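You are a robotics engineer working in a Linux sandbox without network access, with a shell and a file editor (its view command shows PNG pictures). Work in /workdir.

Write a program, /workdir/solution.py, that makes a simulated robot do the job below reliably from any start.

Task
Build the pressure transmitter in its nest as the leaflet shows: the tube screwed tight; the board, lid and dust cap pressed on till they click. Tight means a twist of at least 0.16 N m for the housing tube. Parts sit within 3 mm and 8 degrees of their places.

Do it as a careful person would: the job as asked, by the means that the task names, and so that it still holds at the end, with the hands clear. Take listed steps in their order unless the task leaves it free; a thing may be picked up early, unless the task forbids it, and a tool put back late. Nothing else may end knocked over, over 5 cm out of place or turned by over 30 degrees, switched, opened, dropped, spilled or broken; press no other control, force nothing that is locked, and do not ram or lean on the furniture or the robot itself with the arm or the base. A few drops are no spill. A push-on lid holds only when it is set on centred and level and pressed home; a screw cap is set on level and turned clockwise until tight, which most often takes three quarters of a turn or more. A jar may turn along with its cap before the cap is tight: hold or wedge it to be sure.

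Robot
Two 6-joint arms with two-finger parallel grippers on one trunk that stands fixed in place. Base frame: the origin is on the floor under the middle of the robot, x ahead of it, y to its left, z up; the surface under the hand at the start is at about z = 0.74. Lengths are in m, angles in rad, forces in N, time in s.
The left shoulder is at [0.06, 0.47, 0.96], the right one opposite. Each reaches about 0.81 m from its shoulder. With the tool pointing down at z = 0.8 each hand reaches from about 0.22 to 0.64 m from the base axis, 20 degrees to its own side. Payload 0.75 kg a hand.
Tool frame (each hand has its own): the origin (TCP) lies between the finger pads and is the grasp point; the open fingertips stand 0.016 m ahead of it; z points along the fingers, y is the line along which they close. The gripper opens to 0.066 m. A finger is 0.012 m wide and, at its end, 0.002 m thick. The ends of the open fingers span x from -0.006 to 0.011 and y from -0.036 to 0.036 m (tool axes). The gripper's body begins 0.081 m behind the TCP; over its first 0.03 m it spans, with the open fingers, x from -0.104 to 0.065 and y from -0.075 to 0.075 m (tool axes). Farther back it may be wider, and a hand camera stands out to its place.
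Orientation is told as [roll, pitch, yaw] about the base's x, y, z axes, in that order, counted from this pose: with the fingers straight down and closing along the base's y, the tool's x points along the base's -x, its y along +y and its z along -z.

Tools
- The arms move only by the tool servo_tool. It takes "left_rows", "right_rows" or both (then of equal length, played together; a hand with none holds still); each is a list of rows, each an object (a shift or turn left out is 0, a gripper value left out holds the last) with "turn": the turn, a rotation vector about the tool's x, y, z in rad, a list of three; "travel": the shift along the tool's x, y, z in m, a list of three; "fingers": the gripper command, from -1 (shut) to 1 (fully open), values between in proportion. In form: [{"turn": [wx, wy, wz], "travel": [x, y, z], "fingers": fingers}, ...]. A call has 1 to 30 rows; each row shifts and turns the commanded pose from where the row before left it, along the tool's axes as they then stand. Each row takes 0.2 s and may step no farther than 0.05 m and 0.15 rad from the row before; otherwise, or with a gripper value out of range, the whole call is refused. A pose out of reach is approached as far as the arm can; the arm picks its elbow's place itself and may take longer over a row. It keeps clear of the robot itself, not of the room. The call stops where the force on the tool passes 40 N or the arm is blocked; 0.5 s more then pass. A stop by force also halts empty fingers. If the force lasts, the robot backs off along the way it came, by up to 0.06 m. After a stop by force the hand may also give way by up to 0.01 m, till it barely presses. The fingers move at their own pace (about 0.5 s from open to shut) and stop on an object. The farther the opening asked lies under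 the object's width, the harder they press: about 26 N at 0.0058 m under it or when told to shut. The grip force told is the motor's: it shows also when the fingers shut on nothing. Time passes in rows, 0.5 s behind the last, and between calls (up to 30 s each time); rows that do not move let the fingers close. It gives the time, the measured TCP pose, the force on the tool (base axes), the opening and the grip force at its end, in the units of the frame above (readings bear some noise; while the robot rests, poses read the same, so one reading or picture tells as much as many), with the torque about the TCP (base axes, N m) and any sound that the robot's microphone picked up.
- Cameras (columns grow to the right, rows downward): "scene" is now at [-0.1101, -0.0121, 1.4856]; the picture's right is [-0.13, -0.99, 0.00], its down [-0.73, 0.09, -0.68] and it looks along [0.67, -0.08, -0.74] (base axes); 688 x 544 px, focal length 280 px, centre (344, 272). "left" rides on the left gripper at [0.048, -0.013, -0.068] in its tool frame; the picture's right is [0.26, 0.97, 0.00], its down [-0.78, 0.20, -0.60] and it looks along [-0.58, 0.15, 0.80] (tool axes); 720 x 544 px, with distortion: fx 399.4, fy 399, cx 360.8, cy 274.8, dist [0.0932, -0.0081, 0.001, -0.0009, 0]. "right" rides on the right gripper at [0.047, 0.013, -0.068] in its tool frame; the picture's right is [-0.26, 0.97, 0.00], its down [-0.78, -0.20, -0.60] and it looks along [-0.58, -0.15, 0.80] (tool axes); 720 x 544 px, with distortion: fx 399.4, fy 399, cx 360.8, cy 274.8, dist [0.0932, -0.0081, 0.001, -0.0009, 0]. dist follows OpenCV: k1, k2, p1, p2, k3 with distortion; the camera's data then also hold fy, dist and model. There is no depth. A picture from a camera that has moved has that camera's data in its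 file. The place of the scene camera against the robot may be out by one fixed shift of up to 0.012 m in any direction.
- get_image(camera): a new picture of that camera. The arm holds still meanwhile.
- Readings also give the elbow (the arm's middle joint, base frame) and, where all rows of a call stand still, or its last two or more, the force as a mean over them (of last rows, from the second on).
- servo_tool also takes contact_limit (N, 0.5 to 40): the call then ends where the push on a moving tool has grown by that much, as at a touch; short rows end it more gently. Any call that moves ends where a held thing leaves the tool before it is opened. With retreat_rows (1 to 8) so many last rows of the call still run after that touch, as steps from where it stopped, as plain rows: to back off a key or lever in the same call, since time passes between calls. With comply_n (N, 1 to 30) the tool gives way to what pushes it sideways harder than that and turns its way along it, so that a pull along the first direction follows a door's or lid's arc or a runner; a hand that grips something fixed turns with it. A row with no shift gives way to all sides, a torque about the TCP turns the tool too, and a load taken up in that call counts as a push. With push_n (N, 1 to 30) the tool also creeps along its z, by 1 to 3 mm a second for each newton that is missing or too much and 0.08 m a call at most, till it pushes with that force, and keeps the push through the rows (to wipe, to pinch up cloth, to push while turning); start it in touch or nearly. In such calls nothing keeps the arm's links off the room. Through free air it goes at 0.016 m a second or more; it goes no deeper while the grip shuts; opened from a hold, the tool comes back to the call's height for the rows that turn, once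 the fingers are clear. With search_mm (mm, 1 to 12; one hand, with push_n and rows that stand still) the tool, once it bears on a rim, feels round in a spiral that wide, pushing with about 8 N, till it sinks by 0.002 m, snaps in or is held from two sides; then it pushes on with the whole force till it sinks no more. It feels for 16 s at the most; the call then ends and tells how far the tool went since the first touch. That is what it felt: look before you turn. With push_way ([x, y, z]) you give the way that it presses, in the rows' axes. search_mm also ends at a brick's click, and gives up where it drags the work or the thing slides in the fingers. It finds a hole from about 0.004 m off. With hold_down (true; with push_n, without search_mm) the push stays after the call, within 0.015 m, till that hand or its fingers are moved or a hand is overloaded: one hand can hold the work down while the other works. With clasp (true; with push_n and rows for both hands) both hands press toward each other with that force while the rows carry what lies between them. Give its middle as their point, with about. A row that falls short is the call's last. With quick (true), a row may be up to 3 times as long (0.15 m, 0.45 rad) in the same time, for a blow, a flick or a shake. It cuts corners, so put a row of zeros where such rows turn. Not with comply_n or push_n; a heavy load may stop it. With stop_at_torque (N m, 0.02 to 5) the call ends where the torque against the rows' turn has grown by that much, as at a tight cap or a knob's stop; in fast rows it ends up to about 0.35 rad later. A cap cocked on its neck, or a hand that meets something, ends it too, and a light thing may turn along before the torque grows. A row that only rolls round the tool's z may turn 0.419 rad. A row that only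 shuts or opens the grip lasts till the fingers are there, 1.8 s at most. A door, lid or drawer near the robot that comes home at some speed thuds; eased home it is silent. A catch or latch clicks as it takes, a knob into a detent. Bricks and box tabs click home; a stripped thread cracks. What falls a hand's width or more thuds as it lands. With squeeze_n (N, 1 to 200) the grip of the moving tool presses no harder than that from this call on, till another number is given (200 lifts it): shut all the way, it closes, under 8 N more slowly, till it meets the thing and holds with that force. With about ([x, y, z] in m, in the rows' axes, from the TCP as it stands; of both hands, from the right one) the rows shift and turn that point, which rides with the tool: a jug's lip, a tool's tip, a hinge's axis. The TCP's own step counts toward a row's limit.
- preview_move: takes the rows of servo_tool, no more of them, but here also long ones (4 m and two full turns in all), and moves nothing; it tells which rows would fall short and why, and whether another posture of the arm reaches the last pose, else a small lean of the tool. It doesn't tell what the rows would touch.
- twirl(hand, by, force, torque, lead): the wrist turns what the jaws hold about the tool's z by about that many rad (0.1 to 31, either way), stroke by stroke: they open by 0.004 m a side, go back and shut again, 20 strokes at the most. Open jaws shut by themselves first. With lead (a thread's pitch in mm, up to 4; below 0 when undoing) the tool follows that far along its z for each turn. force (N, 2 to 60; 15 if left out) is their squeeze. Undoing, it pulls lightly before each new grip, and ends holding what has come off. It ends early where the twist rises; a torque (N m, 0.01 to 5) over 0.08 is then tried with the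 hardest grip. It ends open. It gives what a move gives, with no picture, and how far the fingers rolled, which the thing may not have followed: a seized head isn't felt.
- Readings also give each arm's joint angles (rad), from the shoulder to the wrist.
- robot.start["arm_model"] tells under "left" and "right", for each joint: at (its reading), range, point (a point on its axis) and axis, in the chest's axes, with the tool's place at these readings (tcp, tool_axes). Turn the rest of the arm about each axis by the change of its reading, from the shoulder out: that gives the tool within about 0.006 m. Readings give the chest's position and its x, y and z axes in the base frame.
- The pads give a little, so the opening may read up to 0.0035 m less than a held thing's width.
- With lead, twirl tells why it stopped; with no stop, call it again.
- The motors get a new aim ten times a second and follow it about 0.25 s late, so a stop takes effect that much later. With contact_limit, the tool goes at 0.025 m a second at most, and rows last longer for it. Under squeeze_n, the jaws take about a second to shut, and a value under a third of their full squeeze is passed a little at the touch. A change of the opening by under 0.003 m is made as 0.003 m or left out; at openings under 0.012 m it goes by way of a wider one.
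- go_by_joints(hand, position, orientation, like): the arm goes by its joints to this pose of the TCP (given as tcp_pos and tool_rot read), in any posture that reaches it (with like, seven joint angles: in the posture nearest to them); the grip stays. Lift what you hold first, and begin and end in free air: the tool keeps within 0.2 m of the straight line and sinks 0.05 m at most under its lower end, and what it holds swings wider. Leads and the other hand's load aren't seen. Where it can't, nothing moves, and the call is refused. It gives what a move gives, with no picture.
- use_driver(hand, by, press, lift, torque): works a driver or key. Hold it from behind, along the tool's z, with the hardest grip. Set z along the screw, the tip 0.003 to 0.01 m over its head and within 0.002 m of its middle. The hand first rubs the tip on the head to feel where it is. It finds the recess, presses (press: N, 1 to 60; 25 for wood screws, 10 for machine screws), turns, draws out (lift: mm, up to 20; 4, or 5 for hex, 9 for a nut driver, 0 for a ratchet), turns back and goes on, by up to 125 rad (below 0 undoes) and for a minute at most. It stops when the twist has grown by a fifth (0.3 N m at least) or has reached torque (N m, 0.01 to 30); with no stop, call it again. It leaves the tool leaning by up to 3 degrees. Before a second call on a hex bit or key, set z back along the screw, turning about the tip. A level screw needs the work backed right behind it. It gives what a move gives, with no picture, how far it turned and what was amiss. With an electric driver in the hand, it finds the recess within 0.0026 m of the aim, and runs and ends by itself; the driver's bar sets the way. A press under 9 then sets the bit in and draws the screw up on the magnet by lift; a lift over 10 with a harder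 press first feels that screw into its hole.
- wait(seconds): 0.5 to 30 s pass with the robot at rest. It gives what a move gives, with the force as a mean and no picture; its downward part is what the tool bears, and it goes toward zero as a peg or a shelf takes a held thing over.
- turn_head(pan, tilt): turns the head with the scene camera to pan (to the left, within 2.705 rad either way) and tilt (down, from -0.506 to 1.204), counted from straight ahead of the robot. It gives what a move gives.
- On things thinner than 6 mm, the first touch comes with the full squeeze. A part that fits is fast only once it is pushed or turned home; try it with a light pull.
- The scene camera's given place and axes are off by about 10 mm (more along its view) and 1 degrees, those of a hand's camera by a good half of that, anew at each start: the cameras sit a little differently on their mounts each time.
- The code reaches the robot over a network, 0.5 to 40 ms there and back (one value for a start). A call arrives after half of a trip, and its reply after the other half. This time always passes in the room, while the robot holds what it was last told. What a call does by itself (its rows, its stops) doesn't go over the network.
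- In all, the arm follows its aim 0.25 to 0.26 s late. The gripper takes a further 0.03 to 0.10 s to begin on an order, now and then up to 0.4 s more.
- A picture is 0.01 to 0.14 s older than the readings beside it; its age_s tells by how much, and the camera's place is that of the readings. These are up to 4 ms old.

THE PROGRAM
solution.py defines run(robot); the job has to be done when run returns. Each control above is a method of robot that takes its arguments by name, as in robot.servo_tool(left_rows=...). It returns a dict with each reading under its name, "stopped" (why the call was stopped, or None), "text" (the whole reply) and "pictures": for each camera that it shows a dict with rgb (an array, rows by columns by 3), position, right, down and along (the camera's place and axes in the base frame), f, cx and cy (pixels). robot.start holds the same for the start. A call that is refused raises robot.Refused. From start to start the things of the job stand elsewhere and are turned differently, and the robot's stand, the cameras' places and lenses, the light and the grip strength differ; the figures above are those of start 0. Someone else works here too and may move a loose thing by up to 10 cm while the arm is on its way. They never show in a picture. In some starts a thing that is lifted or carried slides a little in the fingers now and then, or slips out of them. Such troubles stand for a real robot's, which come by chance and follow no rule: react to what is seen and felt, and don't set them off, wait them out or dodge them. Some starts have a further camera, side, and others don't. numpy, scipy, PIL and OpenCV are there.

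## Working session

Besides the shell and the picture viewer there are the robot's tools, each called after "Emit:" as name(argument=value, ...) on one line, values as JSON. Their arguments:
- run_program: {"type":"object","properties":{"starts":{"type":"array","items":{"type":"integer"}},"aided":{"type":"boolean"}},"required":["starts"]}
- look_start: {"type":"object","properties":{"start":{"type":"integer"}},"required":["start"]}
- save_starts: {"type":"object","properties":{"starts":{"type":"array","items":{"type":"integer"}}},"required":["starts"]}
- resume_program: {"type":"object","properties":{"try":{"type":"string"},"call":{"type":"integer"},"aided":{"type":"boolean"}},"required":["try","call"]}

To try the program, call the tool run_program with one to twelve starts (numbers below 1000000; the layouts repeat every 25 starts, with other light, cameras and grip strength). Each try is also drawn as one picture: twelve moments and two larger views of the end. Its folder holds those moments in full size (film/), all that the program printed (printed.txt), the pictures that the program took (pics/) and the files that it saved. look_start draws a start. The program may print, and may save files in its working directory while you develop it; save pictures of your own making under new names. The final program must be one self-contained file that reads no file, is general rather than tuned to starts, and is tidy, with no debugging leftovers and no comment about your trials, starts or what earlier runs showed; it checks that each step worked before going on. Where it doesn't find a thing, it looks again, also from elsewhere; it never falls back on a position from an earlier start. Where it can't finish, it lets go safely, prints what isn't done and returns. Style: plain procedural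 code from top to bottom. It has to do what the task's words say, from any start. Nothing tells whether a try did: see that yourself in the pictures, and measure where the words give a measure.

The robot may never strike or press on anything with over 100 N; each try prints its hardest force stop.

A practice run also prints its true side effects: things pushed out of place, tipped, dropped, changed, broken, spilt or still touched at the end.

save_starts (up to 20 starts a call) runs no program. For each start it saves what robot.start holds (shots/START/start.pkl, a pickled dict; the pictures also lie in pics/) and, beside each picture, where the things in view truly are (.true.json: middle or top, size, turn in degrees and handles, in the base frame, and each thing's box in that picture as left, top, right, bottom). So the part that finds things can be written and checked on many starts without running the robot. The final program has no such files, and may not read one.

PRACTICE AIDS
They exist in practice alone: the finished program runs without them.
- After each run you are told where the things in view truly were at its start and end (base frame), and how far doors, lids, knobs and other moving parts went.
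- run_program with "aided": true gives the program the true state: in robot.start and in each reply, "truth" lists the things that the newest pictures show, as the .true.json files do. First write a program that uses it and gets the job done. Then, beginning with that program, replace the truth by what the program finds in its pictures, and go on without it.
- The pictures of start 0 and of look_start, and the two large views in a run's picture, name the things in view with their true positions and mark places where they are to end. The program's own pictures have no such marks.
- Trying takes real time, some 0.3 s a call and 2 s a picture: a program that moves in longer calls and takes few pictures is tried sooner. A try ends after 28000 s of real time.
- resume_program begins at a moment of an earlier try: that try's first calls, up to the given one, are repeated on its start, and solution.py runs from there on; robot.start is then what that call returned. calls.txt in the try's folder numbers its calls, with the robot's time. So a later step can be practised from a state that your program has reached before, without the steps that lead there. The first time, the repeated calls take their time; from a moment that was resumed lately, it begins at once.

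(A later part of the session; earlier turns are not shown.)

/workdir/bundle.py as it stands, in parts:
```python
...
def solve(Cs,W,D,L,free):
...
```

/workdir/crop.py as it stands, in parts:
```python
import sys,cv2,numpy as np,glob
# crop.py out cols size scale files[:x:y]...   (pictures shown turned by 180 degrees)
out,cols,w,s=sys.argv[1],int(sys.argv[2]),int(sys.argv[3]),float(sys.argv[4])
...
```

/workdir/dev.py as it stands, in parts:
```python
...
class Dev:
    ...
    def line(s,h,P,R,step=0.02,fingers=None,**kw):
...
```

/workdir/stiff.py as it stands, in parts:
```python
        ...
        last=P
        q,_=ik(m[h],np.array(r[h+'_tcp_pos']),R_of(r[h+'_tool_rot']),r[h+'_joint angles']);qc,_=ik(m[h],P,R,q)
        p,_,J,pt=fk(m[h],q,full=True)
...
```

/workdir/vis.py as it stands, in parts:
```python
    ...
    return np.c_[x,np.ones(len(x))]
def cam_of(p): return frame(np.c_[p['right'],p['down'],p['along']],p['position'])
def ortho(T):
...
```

View /workdir/v/b.png

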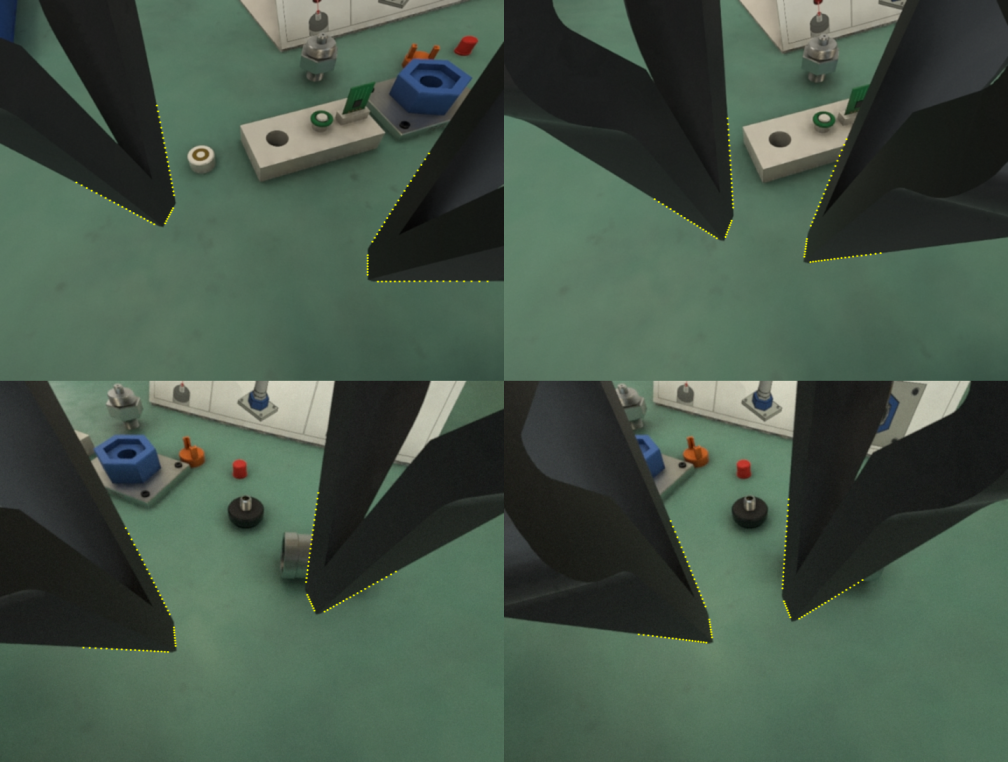

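```bash
mkdir -p /workdir/src; cd /workdir; cat > src/10_head.py <<'E'
"""Builds the pressure transmitter in its nest.

The arms are first calibrated on the nest, which is screwed to the bench. Each part is then found, gripped,
measured in the fingers by both hand cameras, set on the stack and checked there. Poses are 4x4 matrices in the
base frame, in metres; shapes are given in millimetres.
"""
import itertools
from types import SimpleNamespace

import cv2
import numpy as np
from scipy.optimize import least_squares
from scipy.spatial import ConvexHull
from scipy.spatial.transform import Rotation

MM = 0.001
DEG = np.pi / 180
BENCH = 0.74
HANDS = ("left", "right")
OTHER = {"left": "right", "right": "left"}
SIDE = {"left": 1, "right": -1}
UP = np.array([0.0, 0.0, 1.0])

state = SimpleNamespace()


# ---------------------------------------------------------------- poses

def turn(vector):
    return cv2.Rodrigues(np.array(vector, float))[0]


def frame(axes=np.eye(3), place=(0, 0, 0)):
    pose = np.eye(4)
    pose[:3, :3], pose[:3, 3] = axes, place
    return pose


def inverse(pose):
    return frame(pose[:3, :3].T, -pose[:3, :3].T @ pose[:3, 3])


def apply(pose, points):
    return np.asarray(points) @ pose[:3, :3].T + pose[:3, 3]


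def shift(x=0.0, y=0.0, z=0.0):
    return frame(place=(x, y, z))


def spin(angle):
    return frame(turn([0, 0, angle]))


def nudge(change):
    """The pose of a shift and a rotation vector."""
    return frame(turn(change[3:6]), change[:3])


def change_of(pose):
    return np.r_[pose[:3, 3], Rotation.from_matrix(pose[:3, :3]).as_rotvec()]


def blend(start, end, share):
    rotation = change_of(inverse(start) @ end)[3:]
    return frame(start[:3, :3] @ turn(rotation * share), start[:3, 3] + share * (end[:3, 3] - start[:3, 3]))


def yaw_of(pose):
    return np.arctan2(pose[1, 0], pose[0, 0])


def wrap(angle, period=2 * np.pi):
    return (angle + period / 2) % period - period / 2


def lean_of(pose):
    return np.arccos(np.clip(pose[2, 2], -1, 1))

E
cat > src/20_shapes.py <<'E'

# ---------------------------------------------------------------- shapes

def lathe(profile, sides=36, at=(0, 0), phase=0.0):
    """The corners of a round solid, from (diameter, height) pairs."""
    a = phase + np.arange(sides) * 2 * np.pi / sides
    return np.vstack([np.c_[at[0] + d / 2 * np.cos(a), at[1] + d / 2 * np.sin(a), np.full(sides, z)]
                      for d, z in profile])


def disc(diameter, low, high, sides=36, at=(0, 0)):
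    return lathe([(diameter, low), (diameter, high)], sides, at)


def hexagon(flats, low, high):
    return lathe([(flats / np.cos(30 * DEG), z) for z in (low, high)], 6, phase=30 * DEG)


def block(xs, ys, zs):
    return np.array(list(itertools.product(xs, ys, zs)), float)


def shape(*solids):
    """A union of convex solids: their face planes, and each edge with the two faces that meet in it."""
    ends, faces, planes = [], [], []
    for corners in solids:
        hull = ConvexHull(corners * MM)
        equations = hull.equations
        planes.append(equations[np.unique(equations.round(6), axis=0, return_index=True)[1]])
        for i, j in np.ndindex(hull.neighbors.shape):
            k = hull.neighbors[i, j]
            if k > i and equations[i, :3] @ equations[k, :3] < 0.9999:
                ends.append(hull.points[np.delete(hull.simplices[i], j)])
                faces.append(equations[[i, k]])
    faces = np.array(faces)
    corners = np.vstack(solids) * MM
    middle = (corners.min(0) + corners.max(0)) / 2
    return SimpleNamespace(solids=[s * MM for s in solids], corners=corners, planes=planes, ends=np.array(ends),
                           faces=faces, sharp=(faces[:, 0, :3] * faces[:, 1, :3]).sum(1) < 0.55,
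                           middle=middle, radius=np.linalg.norm(corners - middle, axis=1).max())


SHAPES = {
    "nest": shape(block((-54.9, 54.9), (-42, 42), (0, 8.2)), hexagon(59.1, 8.2, 35.2), hexagon(41.7, 35.2, 35.23),
                  *[disc(9.6, 8.2, 11.5, 16, (x, y)) for x in (-45, 45) for y in (-32, 32)]),
    "holder": shape(block((-65, 65), (-30, 30), (0, 21.6)), disc(22.4, 21.6, 21.63, 24, (-36, 0)),
                    disc(15.9, 21.6, 30, 20, (10, 0)), disc(11, 30, 34.5, 20, (10, 0)),
                    block((30, 60), (-6, 6), (21.6, 30.4))),
    "port": shape(disc(20.4, 0, 18), hexagon(40.8, 18, 34), lathe([(34, 34), (34, 42.4), (32, 43.4)]),
                  lathe([(11.8, 43.4), (11.8, 50.3), (8.8, 51.8)], 24)),
    "gasket": shape(lathe([(17.6 + 4.4 * np.cos(a), 2.2 + 2.2 * np.sin(a)) for a in np.arange(-3, 4) * 30 * DEG])),
    "cell": shape(lathe([(25.9, 0), (25.9, 13), (24.7, 13.6)]), disc(16.8, 13.6, 13.63), disc(8, 13.63, 13.66, 24)),
    "carrier": shape(disc(31.9, 0, 10.9), *[block((9.5 * s, 14.7 * s), (-3.95, 3.95), (10.9, 24.8)) for s in (-1, 1)]),
    "board": shape(block((-12, 12), (-0.8, 0.8), (0, 37.6))),
    "tube": shape(disc(41.4, 0, 11.8), disc(40, 11.8, 80), disc(34, 80, 80.03), disc(35, -0.03, 0)),
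    "lid": shape(disc(32, 0, 6.9), lathe([(40, 6.9), (40, 15.5), (38.6, 16.2)]),
                 lathe([(12.1, 16.2), (12.1, 27.5), (10.1, 28.5)], 24)),
    "cap": shape(disc(18, 0, 2.5), lathe([(17.2, 2.5), (17.2, 14.7), (15.2, 15.7)])),
    "finger": shape(np.array([[-1.5, 0, 17], [8.5, 0, 17.8], [-1.5, 2, 17], [8.5, 2, 17.5], [-26, 7, -50],
                              [36, 7, -50], [-26, 30, -50], [36, 32, -50], [14.3, 17.3, -15]])),
}

# The three straight edges that the hand's camera sees of a fingertip, in the tool frame with the fingers shut.
TIP_EDGES = MM * np.array([[(0.5, -0.1, 17.15), (6.5, 0.1, 17.65)], [(-2.7, 0.15, 13.8), (-13.3, 3.2, -15)],
                           [(9.1, 1.85, 14.55), (13.1, 13.9, -8.4)]])

E
cat > src/30_arm.py <<'E'

# ---------------------------------------------------------------- arms
# Joints: waist, shoulder, elbow, forearm roll, wrist pitch, wrist roll, counted alike for both arms.

SHOULDER = {hand: np.array([0.06, 0.47 * SIDE[hand], 0.96]) for hand in HANDS}
UPPER_ARM, FOREARM, HAND_LENGTH = np.array([0.05955, 0, 0.3]), 0.3, 0.2
DOWN = np.diag([-1.0, 1.0, -1.0])
FLANGE = turn([0, -np.pi / 2, 0]) @ DOWN
LOWEST = np.array([-1.8, -1.0, 0.47, -2.6, 0.22, -2.9])
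HIGHEST = np.array([1.8, 1.19, 2.9, 2.6, 2.1, 2.9])
STIFFNESS = np.array([250.0, 280.0, 230.0, 25.0, 45.0, 10.0])
OPEN = 0.066


def chain(hand, joints):
    """The tool's pose, the joints' axes and a point on each."""
    axes, points = [], []
    rotation, place = np.eye(3), SHOULDER[hand]
    links = (np.zeros(3), UPPER_ARM, [FOREARM, 0, 0], np.zeros(3), np.zeros(3), [HAND_LENGTH, 0, 0])
    for axis, angle, link in zip((2, 1, 1, 0, 1, 0), joints - [0, 0, np.pi / 2, 0, 0, 0], links):
        axes.append(rotation[:, axis])
        points.append(place)
        rotation = rotation @ turn(np.eye(3)[axis] * angle)
        place = place + rotation @ link
    return frame(rotation @ FLANGE, place), np.array(axes), np.array(points)


def jacobian(hand, joints, point):
    _, axes, points = chain(hand, joints)
    return np.vstack([np.cross(axes, point - points).T, axes.T])


def solve_joints(hand, poses):
    """The joint angles for one tool pose or many; out of reach the elbow reads 0."""
    wrist = poses[..., :3, 3] - HAND_LENGTH * poses[..., :3, 2] - SHOULDER[hand]
    waist = np.arctan2(wrist[..., 1], wrist[..., 0])
    span, upper = np.linalg.norm(wrist, axis=-1), np.linalg.norm(UPPER_ARM)
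    bend = np.arccos(np.clip((span ** 2 - upper ** 2 - FOREARM ** 2) / (2 * upper * FOREARM), -1, 1))
    crook = np.arctan2(UPPER_ARM[0], UPPER_ARM[2])
    shoulder = np.arccos(wrist[..., 2] / span) - crook - np.arctan2(FOREARM * np.sin(bend),
                                                                    upper + FOREARM * np.cos(bend))
    elbow = bend + crook
    angles = np.stack([waist, shoulder + elbow - np.pi / 2], -1)
    m = np.swapaxes(Rotation.from_euler("ZY", angles).as_matrix(), -1, -2) @ poses[..., :3, :3] @ FLANGE.T
    return np.stack([waist, shoulder, np.where(bend > 0, elbow, 0), np.arctan2(m[..., 1, 0], -m[..., 2, 0]),
                     np.arccos(np.clip(m[..., 0, 0], -1, 1)), np.arctan2(m[..., 0, 1], m[..., 0, 2])], -1)


def levers(hand, joints):
    """How far the hand's weight hangs out from each joint."""
    tool = chain(hand, joints)[0]
    return -jacobian(hand, joints, apply(tool, [0, 0, -0.12]))[2]


def true_joints(hand, joints, errors=None):
    """The links' angles at these motor readings: each is off by a constant and sags with its lever."""
    errors = state.errors[hand] if errors is None else errors
    return joints + errors[:6] + errors[6:12] * (levers(hand, joints) - [0, 0.4, 0.25, 0, 0, 0])


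def motor_joints(hand, tool):
    joints = solve_joints(hand, tool)
    motors = joints - state.errors[hand][:6]
    return motors - (true_joints(hand, motors) - joints)


def read_pose(reply, hand):
    return frame(Rotation.from_euler("xyz", reply[hand + "_tool_rot"]).as_matrix() @ DOWN, reply[hand + "_tcp_pos"])


def read_joints(hand):
    return solve_joints(hand, read_pose(state.reply, hand))


def tool_pose(hand):
    return chain(hand, true_joints(hand, read_joints(hand)))[0]


def opening(hand):
    return state.reply[hand + "_opening"]


def reachable(hand, poses):
    joints = solve_joints(hand, poses) - state.errors[hand][:6]
    return ((joints > LOWEST) & (joints < HIGHEST)).all(-1)


def bearing(hand, point):
    return np.arctan2(point[1] - SHOULDER[hand][1], point[0] - SHOULDER[hand][0])


def slanted(heading, slant, place=(0, 0, 0)):
    """A tool pose whose fingers lean from straight down toward a heading, the camera behind them."""
    return frame(turn([0, 0, heading]) @ turn([0, -slant, 0]) @ DOWN, place)


def play(hand, aims, step=0.03, fingers=None, **options):
    """Sends the motors through these joint aims. The commanded pose is kept track of."""
    rows, joints = [], state.aim[hand]
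    pose = chain(hand, joints)[0]
    for aim in aims:
        count = 1
        while True:
            poses = [chain(hand, joints + (aim - joints) * (i + 1) / count)[0] for i in range(count)]
            moves = np.array([change_of(inverse(a) @ b) for a, b in zip([pose] + poses, poses)])
            excess = max(np.linalg.norm(moves[:, :3], axis=1).max() / step,
                         np.linalg.norm(moves[:, 3:], axis=1).max() / min(0.14, 6 * step))
            if excess <= 1:
                break
            count = int(np.ceil(count * excess))
        rows += [{"travel": move[:3].tolist(), "turn": move[3:].tolist()} for move in moves]
        joints, pose = aim, poses[-1]
    if fingers is not None:
        rows[0]["fingers"] = float(np.clip(2 * fingers / OPEN - 1, -1, 1))
    state.aim[hand] = joints
    for first in range(0, len(rows), 30):
        state.reply = state.robot.servo_tool(**{hand + "_rows": rows[first:first + 30]}, **options)
        state.clicks += "click" in state.reply["text"]
        if state.reply["stopped"]:
            print(f"the {hand} arm {state.reply['stopped']}")
            state.aim[hand] = read_joints(hand)
            return False
    return True


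def lags(hand, joints):
    """How far each joint trails its aim while it slides backward (row 0) and forward (row 1)."""
    lever = levers(hand, joints)
    return MM * np.array([[2.5, 70 * lever[1], 17, 3.5, 6, 4], [-2.5, 11 * lever[1], -1, -3.5, -6, -4]]) \
        + state.lag_change[hand]


def follow(hand, goals, step=0.03, learn=True, **options):
    """Takes the motors through these joint goals, each aim led by the friction of the way that its joint goes."""
    now = read_joints(hand)
    lead = now - state.aim[hand]
    aims, way = [], np.zeros(6)
    for goal in goals:
        moves = np.abs(goal - now) > 1e-5
        way = np.where(moves, np.sign(goal - now), way)
        lag = lags(hand, goal)
        lead = np.where(moves, np.where(way > 0, lag[1], lag[0]), lead)
        aims.append(goal - lead)
        now = goal
    done = play(hand, aims, step, **options)
    if done and learn:
        miss = np.clip(read_joints(hand) - now, -4 * MM, 4 * MM)
        state.lag_change[hand] += 0.6 * np.array([miss * (way < 0), miss * (way > 0)])
        state.lag_change[hand] = np.clip(state.lag_change[hand], -12 * MM, 12 * MM)
    return done


def glide(hand, goal, step=0.03, **options):
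    """Moves the tool along a straight line."""
    start = tool_pose(hand)
    move = change_of(inverse(start) @ goal)
    count = int(max(np.linalg.norm(move[:3]) / step, np.linalg.norm(move[3:]) / min(0.14, 6 * step)) * 1.15) + 1
    return follow(hand, [motor_joints(hand, blend(start, goal, (i + 1) / count)) for i in range(count)], step,
                  **options)


def miss_of(hand, goal, point):
    """The shift of a point of the tool, and the turn, that are left to a goal pose."""
    tool = tool_pose(hand)
    return np.r_[apply(goal, point) - apply(tool, point), change_of(goal @ inverse(tool))[3:]]


def inch(hand, goal, point, **options):
    """One small step. Heavy joints that would hardly move are left stuck, and the wrist makes up for them."""
    joints = read_joints(hand)
    weights = 1 / (MM * np.array([0.15, 0.15, 0.4, 6, 6, 6]))
    rates = weights[:, None] * jacobian(hand, true_joints(hand, joints), apply(tool_pose(hand), point))
    miss = weights * miss_of(hand, goal, point)
    free = np.ones(6, bool)
    for least in ([1.2, 1.0, 2.5, 0, 0, 0], [0, 0, 0, 0.7, 0.5, 3], np.zeros(6)):
        move = np.zeros(6)
        move[free] = np.linalg.lstsq(rates[:, free], miss, rcond=None)[0]
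        free &= np.abs(move) >= MM * np.array(least)
    return follow(hand, [joints + move], **options)


def settle(hand, goal, point=(0, 0, 0.016), within=0.35 * MM, tries=6):
    """Brings a point of the tool to rest on its goal."""
    for _ in range(tries):
        miss = miss_of(hand, goal, point)
        if np.linalg.norm(miss[:3] * [1, 1, 0.5]) < within and np.linalg.norm(miss[3:]) < 0.7 * DEG:
            break
        if not inch(hand, goal, point):
            return False
    return True


def set_fingers(hand, width, squeeze=200):
    return play(hand, [state.aim[hand]], fingers=width, squeeze_n=squeeze)


def swing(hand, goal):
    """Goes by the joints through free air. This also fixes the commanded pose anew."""
    joints = motor_joints(hand, goal)
    joints = joints - lags(hand, joints).mean(0)
    pose = chain(hand, joints)[0]
    mirror = np.array([-SIDE[hand], 1, 1, -SIDE[hand], 1, -SIDE[hand]])
    try:
        state.reply = state.robot.go_by_joints(
            hand=hand, position=pose[:3, 3].tolist(), like=np.insert(joints * mirror, 2, 0).tolist(),
            orientation=Rotation.from_matrix(pose[:3, :3] @ DOWN).as_euler("xyz").tolist())
    except state.robot.Refused:
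        return follow(hand, [joints])
    state.aim[hand] = read_joints(hand) if state.reply["stopped"] else joints
    return not state.reply["stopped"]

E
cat > src/40_vision.py <<'E'

# ---------------------------------------------------------------- fitting shapes to pictures

def project(view, points):
    """The pixels of points that are given in the camera's frame."""
    depth = np.maximum(points[..., 2], MM)
    x, y = np.clip(points[..., 0] / depth, -2, 2), np.clip(points[..., 1] / depth, -2, 2)
    k1, k2, p1, p2, _ = view.dist
    r = x * x + y * y
    scale = 1 + k1 * r + k2 * r * r
    return np.stack([x * scale + 2 * p1 * x * y + p2 * (r + 2 * x * x),
                     y * scale + p1 * (r + 2 * y * y) + 2 * p2 * x * y], -1) * view.focal + view.centre


def pixels_of(view, points):
    return project(view, apply(inverse(view.pose), points))


def on_plane(view, pixels, height):
    """Where the rays through these pixels meet a level plane."""
    flat = ((np.array(pixels, float) - view.centre) / view.focal).reshape(-1, 1, 2)
    flat = cv2.undistortPoints(flat, np.eye(3), view.dist)[:, 0]
    rays = np.c_[flat, np.ones(len(flat))] @ view.pose[:3, :3].T
    return view.pose[:3, 3] + rays * ((height - view.pose[2, 3]) / np.minimum(rays[:, 2:], -0.02))


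def view_of(picture):
    left, _, right = np.linalg.svd(np.c_[picture["right"], picture["down"], picture["along"]])
    image = cv2.GaussianBlur(picture["rgb"].astype(np.float32), (0, 0), 0.7)
    soft = cv2.GaussianBlur(image, (0, 0), 1.0)
    return SimpleNamespace(rgb=picture["rgb"], image=image, pose=frame(left @ right, picture["position"]),
                           slopes=(cv2.Sobel(soft, -1, 1, 0) / 8, cv2.Sobel(soft, -1, 0, 1) / 8),
                           focal=np.array([picture["f"], picture.get("fy", picture["f"])]),
                           centre=np.array([picture["cx"], picture["cy"]]),
                           dist=np.array(picture.get("dist", np.zeros(5)), float), fingers=[])


def camera_pose(hand, joints, errors=None):
    errors = state.errors[hand] if errors is None else errors
    return chain(hand, true_joints(hand, joints, errors))[0] @ state.mount[hand] @ nudge(errors[12:])


def finger_poses(tool, width):
    return [tool @ frame(np.diag([1.0, side, 1.0]), (0, side * width / 2, 0)) for side in (-1, 1)]


def look(hand):
    """A picture of a hand's camera, with its calibrated pose and the fingers that may be in its way."""
    view = view_of(state.robot.get_image(camera=hand)["pictures"][hand])
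    view.hand, view.width = hand, opening(hand)
    view.joints = solve_joints(hand, view.pose @ inverse(state.mount[hand]))
    view.tool = chain(hand, true_joints(hand, view.joints))[0]
    view.pose = camera_pose(hand, view.joints)
    view.fingers = finger_poses(view.tool, view.width) + finger_poses(tool_pose(OTHER[hand]), opening(OTHER[hand]))
    return view


def hidden(name, pose, eye, points, margin=0.0):
    """Which points a shape hides from an eye."""
    solid, back = SHAPES[name], inverse(pose)
    eye, rays = apply(back, eye), apply(back, points) - apply(back, eye)
    length = np.linalg.norm(rays, axis=1)
    covered = np.zeros(len(points), bool)
    near = np.linalg.norm(np.cross(rays, solid.middle - eye), axis=1) < (solid.radius + margin) * length
    for planes in solid.planes if near.any() else ():
        rate = rays[near] @ planes[:, :3].T
        crossing = -(planes[:, :3] @ eye + planes[:, 3] - margin + 2e-5) / np.where(np.abs(rate) < 1e-12, 1e-12, rate)
        enter, leave = np.where(rate < 0, crossing, -9).max(1), np.where(rate >= 0, crossing, 9).min(1)
        covered[near] |= (enter < leave) & (leave > 0) & (enter < 1 - 0.2 * MM / length[near])
    return covered


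def outline(view, name, pose, others=(), gap=3.0):
    """Points along the edges of a shape that a camera can see, and the edges' directions."""
    solid, eye = SHAPES[name], view.pose[:3, 3]
    facing = solid.faces[..., :3] @ apply(inverse(pose), eye) + solid.faces[..., 3] > 0
    ends = apply(pose, solid.ends[(facing[:, 0] != facing[:, 1]) | (solid.sharp & facing.any(1))])
    seen = apply(inverse(view.pose), ends)
    length = np.linalg.norm(np.diff(project(view, seen), axis=1)[:, 0], axis=1) * (seen[..., 2].min(1) > 0.015)
    total = np.cumsum(length)
    along = np.arange(gap / 2, length.sum() - 1e-6, gap)
    edge = np.searchsorted(total, along)
    ways = ends[edge, 1] - ends[edge, 0]
    points = ends[edge, 1] - ways * ((total[edge] - along) / length[edge])[:, None]
    pixels = pixels_of(view, points)
    keep = ((pixels > 5) & (pixels < np.array(view.rgb.shape[1::-1]) - 6)).all(1)
    screens = [(name, pose, 0)] + [(n, p, 0) for n, p in others] + [("finger", p, 0.5 * MM) for p in view.fingers]
    for screen, place, margin in screens:
        keep[keep] = ~hidden(screen, place, eye, points[keep], margin)
    return points[keep], ways[keep] / np.linalg.norm(ways[keep], axis=1)[:, None]


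def edge_pixels(view, points, ways):
    """The pixels of edge points and the directions across the edges."""
    pixels = pixels_of(view, points)
    along = pixels_of(view, points + 0.1 * MM * ways) - pixels
    along /= np.linalg.norm(along, axis=1)[:, None] + 1e-12
    return pixels, np.c_[-along[:, 1], along[:, 0]]


def snap(view, pixels, across, reach):
    """How far from each pixel the best edge of the picture lies, and how clear it is (0 to 1)."""
    steps = np.arange(-reach - 1, reach + 1.01, 0.5)
    colours = 0
    for aside in (-1.3, 0, 1.3):
        grid = (pixels + aside * across[:, ::-1] * [1, -1])[:, None] + across[:, None] * steps[:, None]
        colours = colours + cv2.remap(view.image, grid.astype(np.float32), None, cv2.INTER_CUBIC,
                                      borderMode=cv2.BORDER_REPLICATE) / 3
    slope = np.linalg.norm(colours[:, 2:] - colours[:, :-2], axis=2)
    before, here, after = slope[:, :-2], slope[:, 1:-1], slope[:, 2:]
    merit = np.sqrt(here) * np.exp(-0.8 * (steps[2:-2] / reach) ** 2) * ((here >= before) & (here > after))
    best = np.arange(len(pixels)), merit.argmax(1)
    a, b, c = before[best], here[best], after[best]
    clear = np.clip((b - 3) / 6, 0, 1) * (merit[best] > 0)
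    return np.where(clear > 0, steps[2:-2][best[1]] + 0.25 * (a - c) / np.minimum(a - 2 * b + c, -1e-6), 0), clear


def best_shift(view, pixels, across, reach, step=2):
    """The shift in the picture that lays these edges best on its own, and how well (0 to 1)."""
    if len(pixels) < 10:
        return np.zeros(2), 0.0
    steps = np.arange(-(reach // step), reach // step + 1) * step
    shifts = np.stack(np.meshgrid(steps, steps), -1).reshape(-1, 1, 2)
    at = np.clip(np.rint(pixels).astype(int) + shifts, 0, np.array(view.rgb.shape[1::-1]) - 1)
    gx, gy = (slope[at[..., 1], at[..., 0]] for slope in view.slopes)
    right = np.linalg.norm(gx * across[:, :1] + gy * across[:, 1:], axis=2)
    wrong = np.linalg.norm(gx * across[:, 1:] - gy * across[:, :1], axis=2)
    scores = (np.maximum(right - 1.5 * wrong, 0) / (right + 4)).mean(1)
    return shifts[scores.argmax(), 0], scores.max()


def unknown(name, pose, spread, axes=None):
    """A pose to be fitted. The spread (3 mm, 3 degrees) tells how far it may be off along and about the axes."""
    if axes is None:
        axes = frame(place=apply(pose, SHAPES[name].middle))
    return SimpleNamespace(name=name, start=pose, pose=pose, axes=axes, change=np.zeros(6),
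                           spread=np.array(spread, float) * np.repeat([MM, DEG], 3))


def edge_rates(view, points, across, axes):
    """How fast edge points cross their edges in the picture as they move along and about the axes."""
    here = pixels_of(view, points)
    rate = np.stack([((pixels_of(view, points + 1e-6 * e) - here) * across).sum(1) * 1e6 for e in np.eye(3)], 1)
    return np.c_[rate @ axes[:3, :3], np.cross(points - axes[:3, 3], rate) @ axes[:3, :3]]


def fit(views, bodies, reaches=(8, 5, 3, 2, 2), screens=(), camera_spread=(0.5, 0.15)):
    """Fits bodies and cameras together to the edges in the pictures.

    Each body gets its pose, the count of its edge points in view, the share of them that was found (support) and
    the covariance of its change. Returns the cameras with theirs.
    """
    cameras = [unknown(None, v.pose, np.repeat(camera_spread, 3), v.pose) for v in views]
    views = [SimpleNamespace(**vars(v)) for v in views]
    every = cameras + bodies
    slots = [slice(6 * i, 6 * i + 6) for i in range(len(every))]
    for reach in reaches:
        prior = np.concatenate([u.spread for u in every]) ** -2
        normal, pull = np.diag(prior), -prior * np.concatenate([u.change for u in every])
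        for body in bodies:
            body.count, body.support = 0, 0.0
        for (view, camera, own), (body, slot) in itertools.product(zip(views, cameras, slots),
                                                                   zip(bodies, slots[len(views):])):
            view.pose = camera.pose
            others = [(b.name, b.pose) for b in bodies if b is not body] + list(screens)
            points, ways = outline(view, body.name, body.pose, others)
            if len(points) == 0:
                continue
            pixels, across = edge_pixels(view, points, ways)
            offset, clear = snap(view, pixels, across, reach)
            rates = np.zeros((len(points), len(prior)))
            rates[:, own] = -edge_rates(view, points, across, camera.axes)
            rates[:, slot] = edge_rates(view, points, across, body.axes)
            weight = clear / (1 + (offset / (0.2 * reach + 0.1)) ** 2) / 2
            normal += rates.T @ (rates * weight[:, None])
            pull += rates.T @ (weight * offset)
            body.count += len(points)
            body.support += np.sum((clear > 0.1) & (np.abs(offset) < 1.0))
        covariance = np.linalg.inv(normal)
        step = covariance @ pull
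        for u, slot in zip(every, slots):
            u.change = u.change + step[slot]
            u.pose = u.axes @ nudge(u.change) @ inverse(u.axes) @ u.start
            u.covariance = covariance[slot, slot]
    for body in bodies:
        body.support /= max(body.count, 1)
    return cameras

E
cat > src/50_calib.py <<'E'

# ---------------------------------------------------------------- calibration
# The errors of an arm: 6 joint offsets, 6 sags per metre of lever, and 6 for the camera's seat on the gripper.

ERROR_SPREAD = np.array([0.02, 0.03, 0.03, 0.05, 0.05, 0.08, 1e-6, 0.015, 0.015, 0.01, 0.02, 1e-6,
                         0.005, 0.005, 0.007, 0.012, 0.012, 0.012])
FIXED = [1e-3] * 6


def whitener(covariance, floor):
    """The matrix that turns a miss into standard deviations; the floor (mm, degrees) adds to the covariance."""
    return np.linalg.inv(np.linalg.cholesky(covariance + np.diag(np.repeat([floor[0] * MM, floor[1] * DEG], 3) ** 2)))


def seat_camera(hand, views):
    """Finds the camera's seat on the gripper from the fingertips in its pictures."""
    share = np.linspace(0, 1, 14)[:, None, None]
    edge = (TIP_EDGES[:, 0] + share * (TIP_EDGES[:, 1] - TIP_EDGES[:, 0])).reshape(-1, 3)
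    way = np.tile(TIP_EDGES[:, 1] - TIP_EDGES[:, 0], (len(share), 1))
    way /= np.linalg.norm(way, axis=1)[:, None]
    views = [SimpleNamespace(**vars(v)) for v in views]
    for view in views:
        tips = finger_poses(np.eye(4), view.width)
        view.points = np.vstack([apply(tip, edge) for tip in tips])
        view.ways = np.vstack([way @ tip[:3, :3].T for tip in tips])
        view.pose = state.mount[hand]
    pixel_shift = best_shift(views[0], *edge_pixels(views[0], views[0].points, views[0].ways), 44)[0]
    change = np.r_[-pixel_shift / views[0].focal * 0.095, np.zeros(4)]
    prior = np.diag(ERROR_SPREAD[12:] ** -2)
    for reach in (14, 10, 8, 5, 3, 2, 2):
        normal, pull, found = prior.copy(), -prior @ change, []
        for view in views:
            view.pose = state.mount[hand] @ nudge(change)
            pixels, across = edge_pixels(view, view.points, view.ways)
            offset, clear = snap(view, pixels, across, reach)
            rates = -edge_rates(view, view.points, across, view.pose)
            weight = clear / (1 + (offset / (0.2 * reach + 0.1)) ** 2)
            normal += rates.T @ (rates * weight[:, None])
            pull += rates.T @ (weight * offset)
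            found.append(np.mean((clear > 0.1) & (np.abs(offset) < 1)))
        change = change + np.linalg.solve(normal, pull)
    if np.mean(found) < 0.6:
        return False
    state.seat[hand] = change, whitener(np.linalg.inv(normal), (0.2, 0.05))
    state.errors[hand][12:] = change
    return True


def recalibrate():
    """Solves for the errors of both arms and the nest's pose from all sightings of the nest."""
    def nest_of(values):
        return shift(*values[36:39]) @ spin(values[39])

    def misses(values):
        errors = dict(zip(HANDS, values[:36].reshape(2, 18)))
        out = [errors[hand] / ERROR_SPREAD for hand in HANDS] + [[(values[38] - BENCH) / (2 * MM)]]
        out += [white @ (errors[hand][12:] - change) for hand, (change, white) in state.seat.items()]
        for hand, joints, seen_from, white in state.sightings:
            out.append(white @ change_of(inverse(nest_of(values) @ seen_from) @ camera_pose(hand, joints, errors[hand])))
        return np.concatenate(out)

    nest = state.things["nest"]
    start = np.r_[state.errors["left"], state.errors["right"], nest[:3, 3], yaw_of(nest)]
    values = least_squares(misses, start, x_scale=np.r_[ERROR_SPREAD, ERROR_SPREAD, [0.01] * 4], loss="soft_l1",
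                           f_scale=3, max_nfev=12).x
    state.errors = dict(zip(HANDS, values[:36].reshape(2, 18)))
    state.things["nest"] = nest_of(values)


def sight_nest(view, yaws, reach):
    """Finds the nest in a picture and notes from where it was seen."""
    view = SimpleNamespace(**vars(view))
    best = (0.0,)
    for yaw in yaws:
        nest = state.things["nest"] @ spin(yaw)
        edges = edge_pixels(view, *outline(view, "nest", nest, gap=8))
        pixel_shift, score = best_shift(view, *edges, reach, 3)
        best = max(best, (score, nest, pixel_shift), key=lambda b: b[0])
    if best[0] < 0.08:
        return False
    _, nest, pixel_shift = best
    view.pose = view.pose @ nudge(np.r_[0, 0, 0, pixel_shift[::-1] * [1, -1] / view.focal, 0])
    body = unknown("nest", nest, FIXED)
    camera = fit([view], [body], (12, 12, 10, 8, 8, 5, 4, 3, 2, 2), camera_spread=(15, 5))[0]
    if body.support < 0.55 or body.count < 150:
        return False
    state.things["nest"] = nest
    state.sightings.append((view.hand, view.joints, inverse(nest) @ camera.pose,
                            whitener(camera.covariance, (0.2, 0.04))))
    return True


def aimed(hand, point, distance, heading, slant):
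    """The tool pose from which a hand's camera has a point in its middle, this far beyond the fingers."""
    tool = slanted(heading, slant)
    mount = state.mount[hand] @ nudge(state.errors[hand][12:])
    tool[:3, 3] = point - tool[:3, :3] @ apply(mount, [0, 0, 0.084 + distance])
    return tool

E
cat > build.py <<'E'
import glob,sys
s=''.join(open(f).read() for f in sorted(glob.glob('/workdir/src/*.py')))
open('/workdir/core.py','w').write(s.rstrip()+'\n')
E
python3 build.py; python3 - <<'E'
import sys;sys.path.insert(0,'/workdir')
from core import *
import pickle
np.set_printoptions(precision=2,suppress=True,linewidth=200)
m,log=pickle.load(open('/workdir/runs/007_start1/log.pkl','rb'))
for h in HANDS:
    E=[];Q=[]
    for l in log:
        if l[0]=='pic': continue
        r=l[1];q=np.delete(r[h+'_joint angles'],2)*[-SIDE[h],1,1,-SIDE[h],1,-SIDE[h]]
        T=read_pose(r,h);E.append(change_of(inverse(chain(h,q)[0])@T)*1000);Q.append((solve_joints(h,T)-q)*1000)
        assert np.allclose(chain(h,solve_joints(h,T))[0],T,atol=1e-6)
    print(h,np.mean(E,0),np.std(E,0),np.mean(Q,0),np.std(Q,0))
for h in HANDS:
    X=[]
    for s in range(25):
        d=pickle.load(open(f'/workdir/shots/{s}/start.pkl','rb'));X.append(change_of(inverse(read_pose(d,h))@view_of(d['pictures'][h]).pose)*1000)
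    print(np.mean(X,0),np.std(X,0))
E
```

```text
left [-0.02  0.02 -0.24  0.17 -0.62 -0.78] [0.25 0.26 0.3  0.79 1.08 0.92] [ 0.06 -0.52 -0.1  -0.12  0.1  -0.64] [0.7  0.89 1.06 1.5  0.93 1.45]
right [-0.07 -0.04 -0.26  0.1  -1.07  0.74] [0.25 0.22 0.28 0.88 1.1  0.93] [ 0.11 -0.77  0.11 -0.27 -0.25  0.83] [0.65 0.84 0.86 1.02 0.96 1.02]
[  47.61  -12.67  -67.6  -543.69 -418.59 1264.09] [0.36 0.32 0.32 1.24 1.09 1.15]
[  47.28   12.49  -66.3  -448.15 -582.45 1759.07] [0.42 0.43 0.44 1.22 1.08 1.16]
```

```bash
cd /workdir && ls && wc -l src/*.py && cat src/10_head.py src/20_shapes.py
```

```text
__pycache__
build.py
bundle.pkl
bundle.py
core.py
crop.py
dev.py
errm.py
fing.py
fing2.py
kin.py
mont.py
nests.json
nests.py
ov.py
pics
plot.py
runs
shapes.py
shots
solution.py
src
start0
stiff.py
tab.py
v
vis.py
   79 src/10_head.py
   66 src/20_shapes.py
  211 src/30_arm.py
  188 src/40_vision.py
   99 src/50_calib.py
  643 total
"""Builds the pressure transmitter in its nest.

The arms are first calibrated on the nest, which is screwed to the bench. Each part is then found, gripped,
measured in the fingers by both hand cameras, set on the stack and checked there. Poses are 4x4 matrices in the
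base frame, in metres; shapes are given in millimetres.
"""
import itertools
from types import SimpleNamespace

import cv2
import numpy as np
from scipy.optimize import least_squares
from scipy.spatial import ConvexHull
from scipy.spatial.transform import Rotation

MM = 0.001
DEG = np.pi / 180
BENCH = 0.74
HANDS = ("left", "right")
OTHER = {"left": "right", "right": "left"}
SIDE = {"left": 1, "right": -1}
UP = np.array([0.0, 0.0, 1.0])

state = SimpleNamespace()


# ---------------------------------------------------------------- poses

def turn(vector):
    return cv2.Rodrigues(np.array(vector, float))[0]


def frame(axes=np.eye(3), place=(0, 0, 0)):
    pose = np.eye(4)
    pose[:3, :3], pose[:3, 3] = axes, place
    return pose


def inverse(pose):
    return frame(pose[:3, :3].T, -pose[:3, :3].T @ pose[:3, 3])


def apply(pose, points):
    return np.asarray(points) @ pose[:3, :3].T + pose[:3, 3]


def shift(x=0.0, y=0.0, z=0.0):
    return frame(place=(x, y, z))


def spin(angle):
    return frame(turn([0, 0, angle]))


def nudge(change):
    """The pose of a shift and a rotation vector."""
    return frame(turn(change[3:6]), change[:3])


def change_of(pose):
    return np.r_[pose[:3, 3], Rotation.from_matrix(pose[:3, :3]).as_rotvec()]


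def blend(start, end, share):
    rotation = change_of(inverse(start) @ end)[3:]
    return frame(start[:3, :3] @ turn(rotation * share), start[:3, 3] + share * (end[:3, 3] - start[:3, 3]))


def yaw_of(pose):
    return np.arctan2(pose[1, 0], pose[0, 0])


def wrap(angle, period=2 * np.pi):
    return (angle + period / 2) % period - period / 2


def lean_of(pose):
    return np.arccos(np.clip(pose[2, 2], -1, 1))


# ---------------------------------------------------------------- shapes

def lathe(profile, sides=36, at=(0, 0), phase=0.0):
    """The corners of a round solid, from (diameter, height) pairs."""
    a = phase + np.arange(sides) * 2 * np.pi / sides
    return np.vstack([np.c_[at[0] + d / 2 * np.cos(a), at[1] + d / 2 * np.sin(a), np.full(sides, z)]
                      for d, z in profile])


def disc(diameter, low, high, sides=36, at=(0, 0)):
    return lathe([(diameter, low), (diameter, high)], sides, at)


def hexagon(flats, low, high):
    return lathe([(flats / np.cos(30 * DEG), z) for z in (low, high)], 6, phase=30 * DEG)


def block(xs, ys, zs):
    return np.array(list(itertools.product(xs, ys, zs)), float)


def shape(*solids):
    """A union of convex solids: their face planes, and each edge with the two faces that meet in it."""
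    ends, faces, planes = [], [], []
    for corners in solids:
        hull = ConvexHull(corners * MM)
        equations = hull.equations
        planes.append(equations[np.unique(equations.round(6), axis=0, return_index=True)[1]])
        for i, j in np.ndindex(hull.neighbors.shape):
            k = hull.neighbors[i, j]
            if k > i and equations[i, :3] @ equations[k, :3] < 0.9999:
                ends.append(hull.points[np.delete(hull.simplices[i], j)])
                faces.append(equations[[i, k]])
    faces = np.array(faces)
    corners = np.vstack(solids) * MM
    middle = (corners.min(0) + corners.max(0)) / 2
    return SimpleNamespace(solids=[s * MM for s in solids], corners=corners, planes=planes, ends=np.array(ends),
                           faces=faces, sharp=(faces[:, 0, :3] * faces[:, 1, :3]).sum(1) < 0.55,
                           middle=middle, radius=np.linalg.norm(corners - middle, axis=1).max())


SHAPES = {
    "nest": shape(block((-54.9, 54.9), (-42, 42), (0, 8.2)), hexagon(59.1, 8.2, 35.2), hexagon(41.7, 35.2, 35.23),
                  *[disc(9.6, 8.2, 11.5, 16, (x, y)) for x in (-45, 45) for y in (-32, 32)]),
    "holder": shape(block((-65, 65), (-30, 30), (0, 21.6)), disc(22.4, 21.6, 21.63, 24, (-36, 0)),
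                    disc(15.9, 21.6, 30, 20, (10, 0)), disc(11, 30, 34.5, 20, (10, 0)),
                    block((30, 60), (-6, 6), (21.6, 30.4))),
    "port": shape(disc(20.4, 0, 18), hexagon(40.8, 18, 34), lathe([(34, 34), (34, 42.4), (32, 43.4)]),
                  lathe([(11.8, 43.4), (11.8, 50.3), (8.8, 51.8)], 24)),
    "gasket": shape(lathe([(17.6 + 4.4 * np.cos(a), 2.2 + 2.2 * np.sin(a)) for a in np.arange(-3, 4) * 30 * DEG])),
    "cell": shape(lathe([(25.9, 0), (25.9, 13), (24.7, 13.6)]), disc(16.8, 13.6, 13.63), disc(8, 13.63, 13.66, 24)),
    "carrier": shape(disc(31.9, 0, 10.9), *[block((9.5 * s, 14.7 * s), (-3.95, 3.95), (10.9, 24.8)) for s in (-1, 1)]),
    "board": shape(block((-12, 12), (-0.8, 0.8), (0, 37.6))),
    "tube": shape(disc(41.4, 0, 11.8), disc(40, 11.8, 80), disc(34, 80, 80.03), disc(35, -0.03, 0)),
    "lid": shape(disc(32, 0, 6.9), lathe([(40, 6.9), (40, 15.5), (38.6, 16.2)]),
                 lathe([(12.1, 16.2), (12.1, 27.5), (10.1, 28.5)], 24)),
    "cap": shape(disc(18, 0, 2.5), lathe([(17.2, 2.5), (17.2, 14.7), (15.2, 15.7)])),
    "finger": shape(np.array([[-1.5, 0, 17], [8.5, 0, 17.8], [-1.5, 2, 17], [8.5, 2, 17.5], [-26, 7, -50],
                              [36, 7, -50], [-26, 30, -50], [36, 32, -50], [14.3, 17.3, -15]])),
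}

# The three straight edges that the hand's camera sees of a fingertip, in the tool frame with the fingers shut.
TIP_EDGES = MM * np.array([[(0.5, -0.1, 17.15), (6.5, 0.1, 17.65)], [(-2.7, 0.15, 13.8), (-13.3, 3.2, -15)],
                           [(9.1, 1.85, 14.55), (13.1, 13.9, -8.4)]])
```

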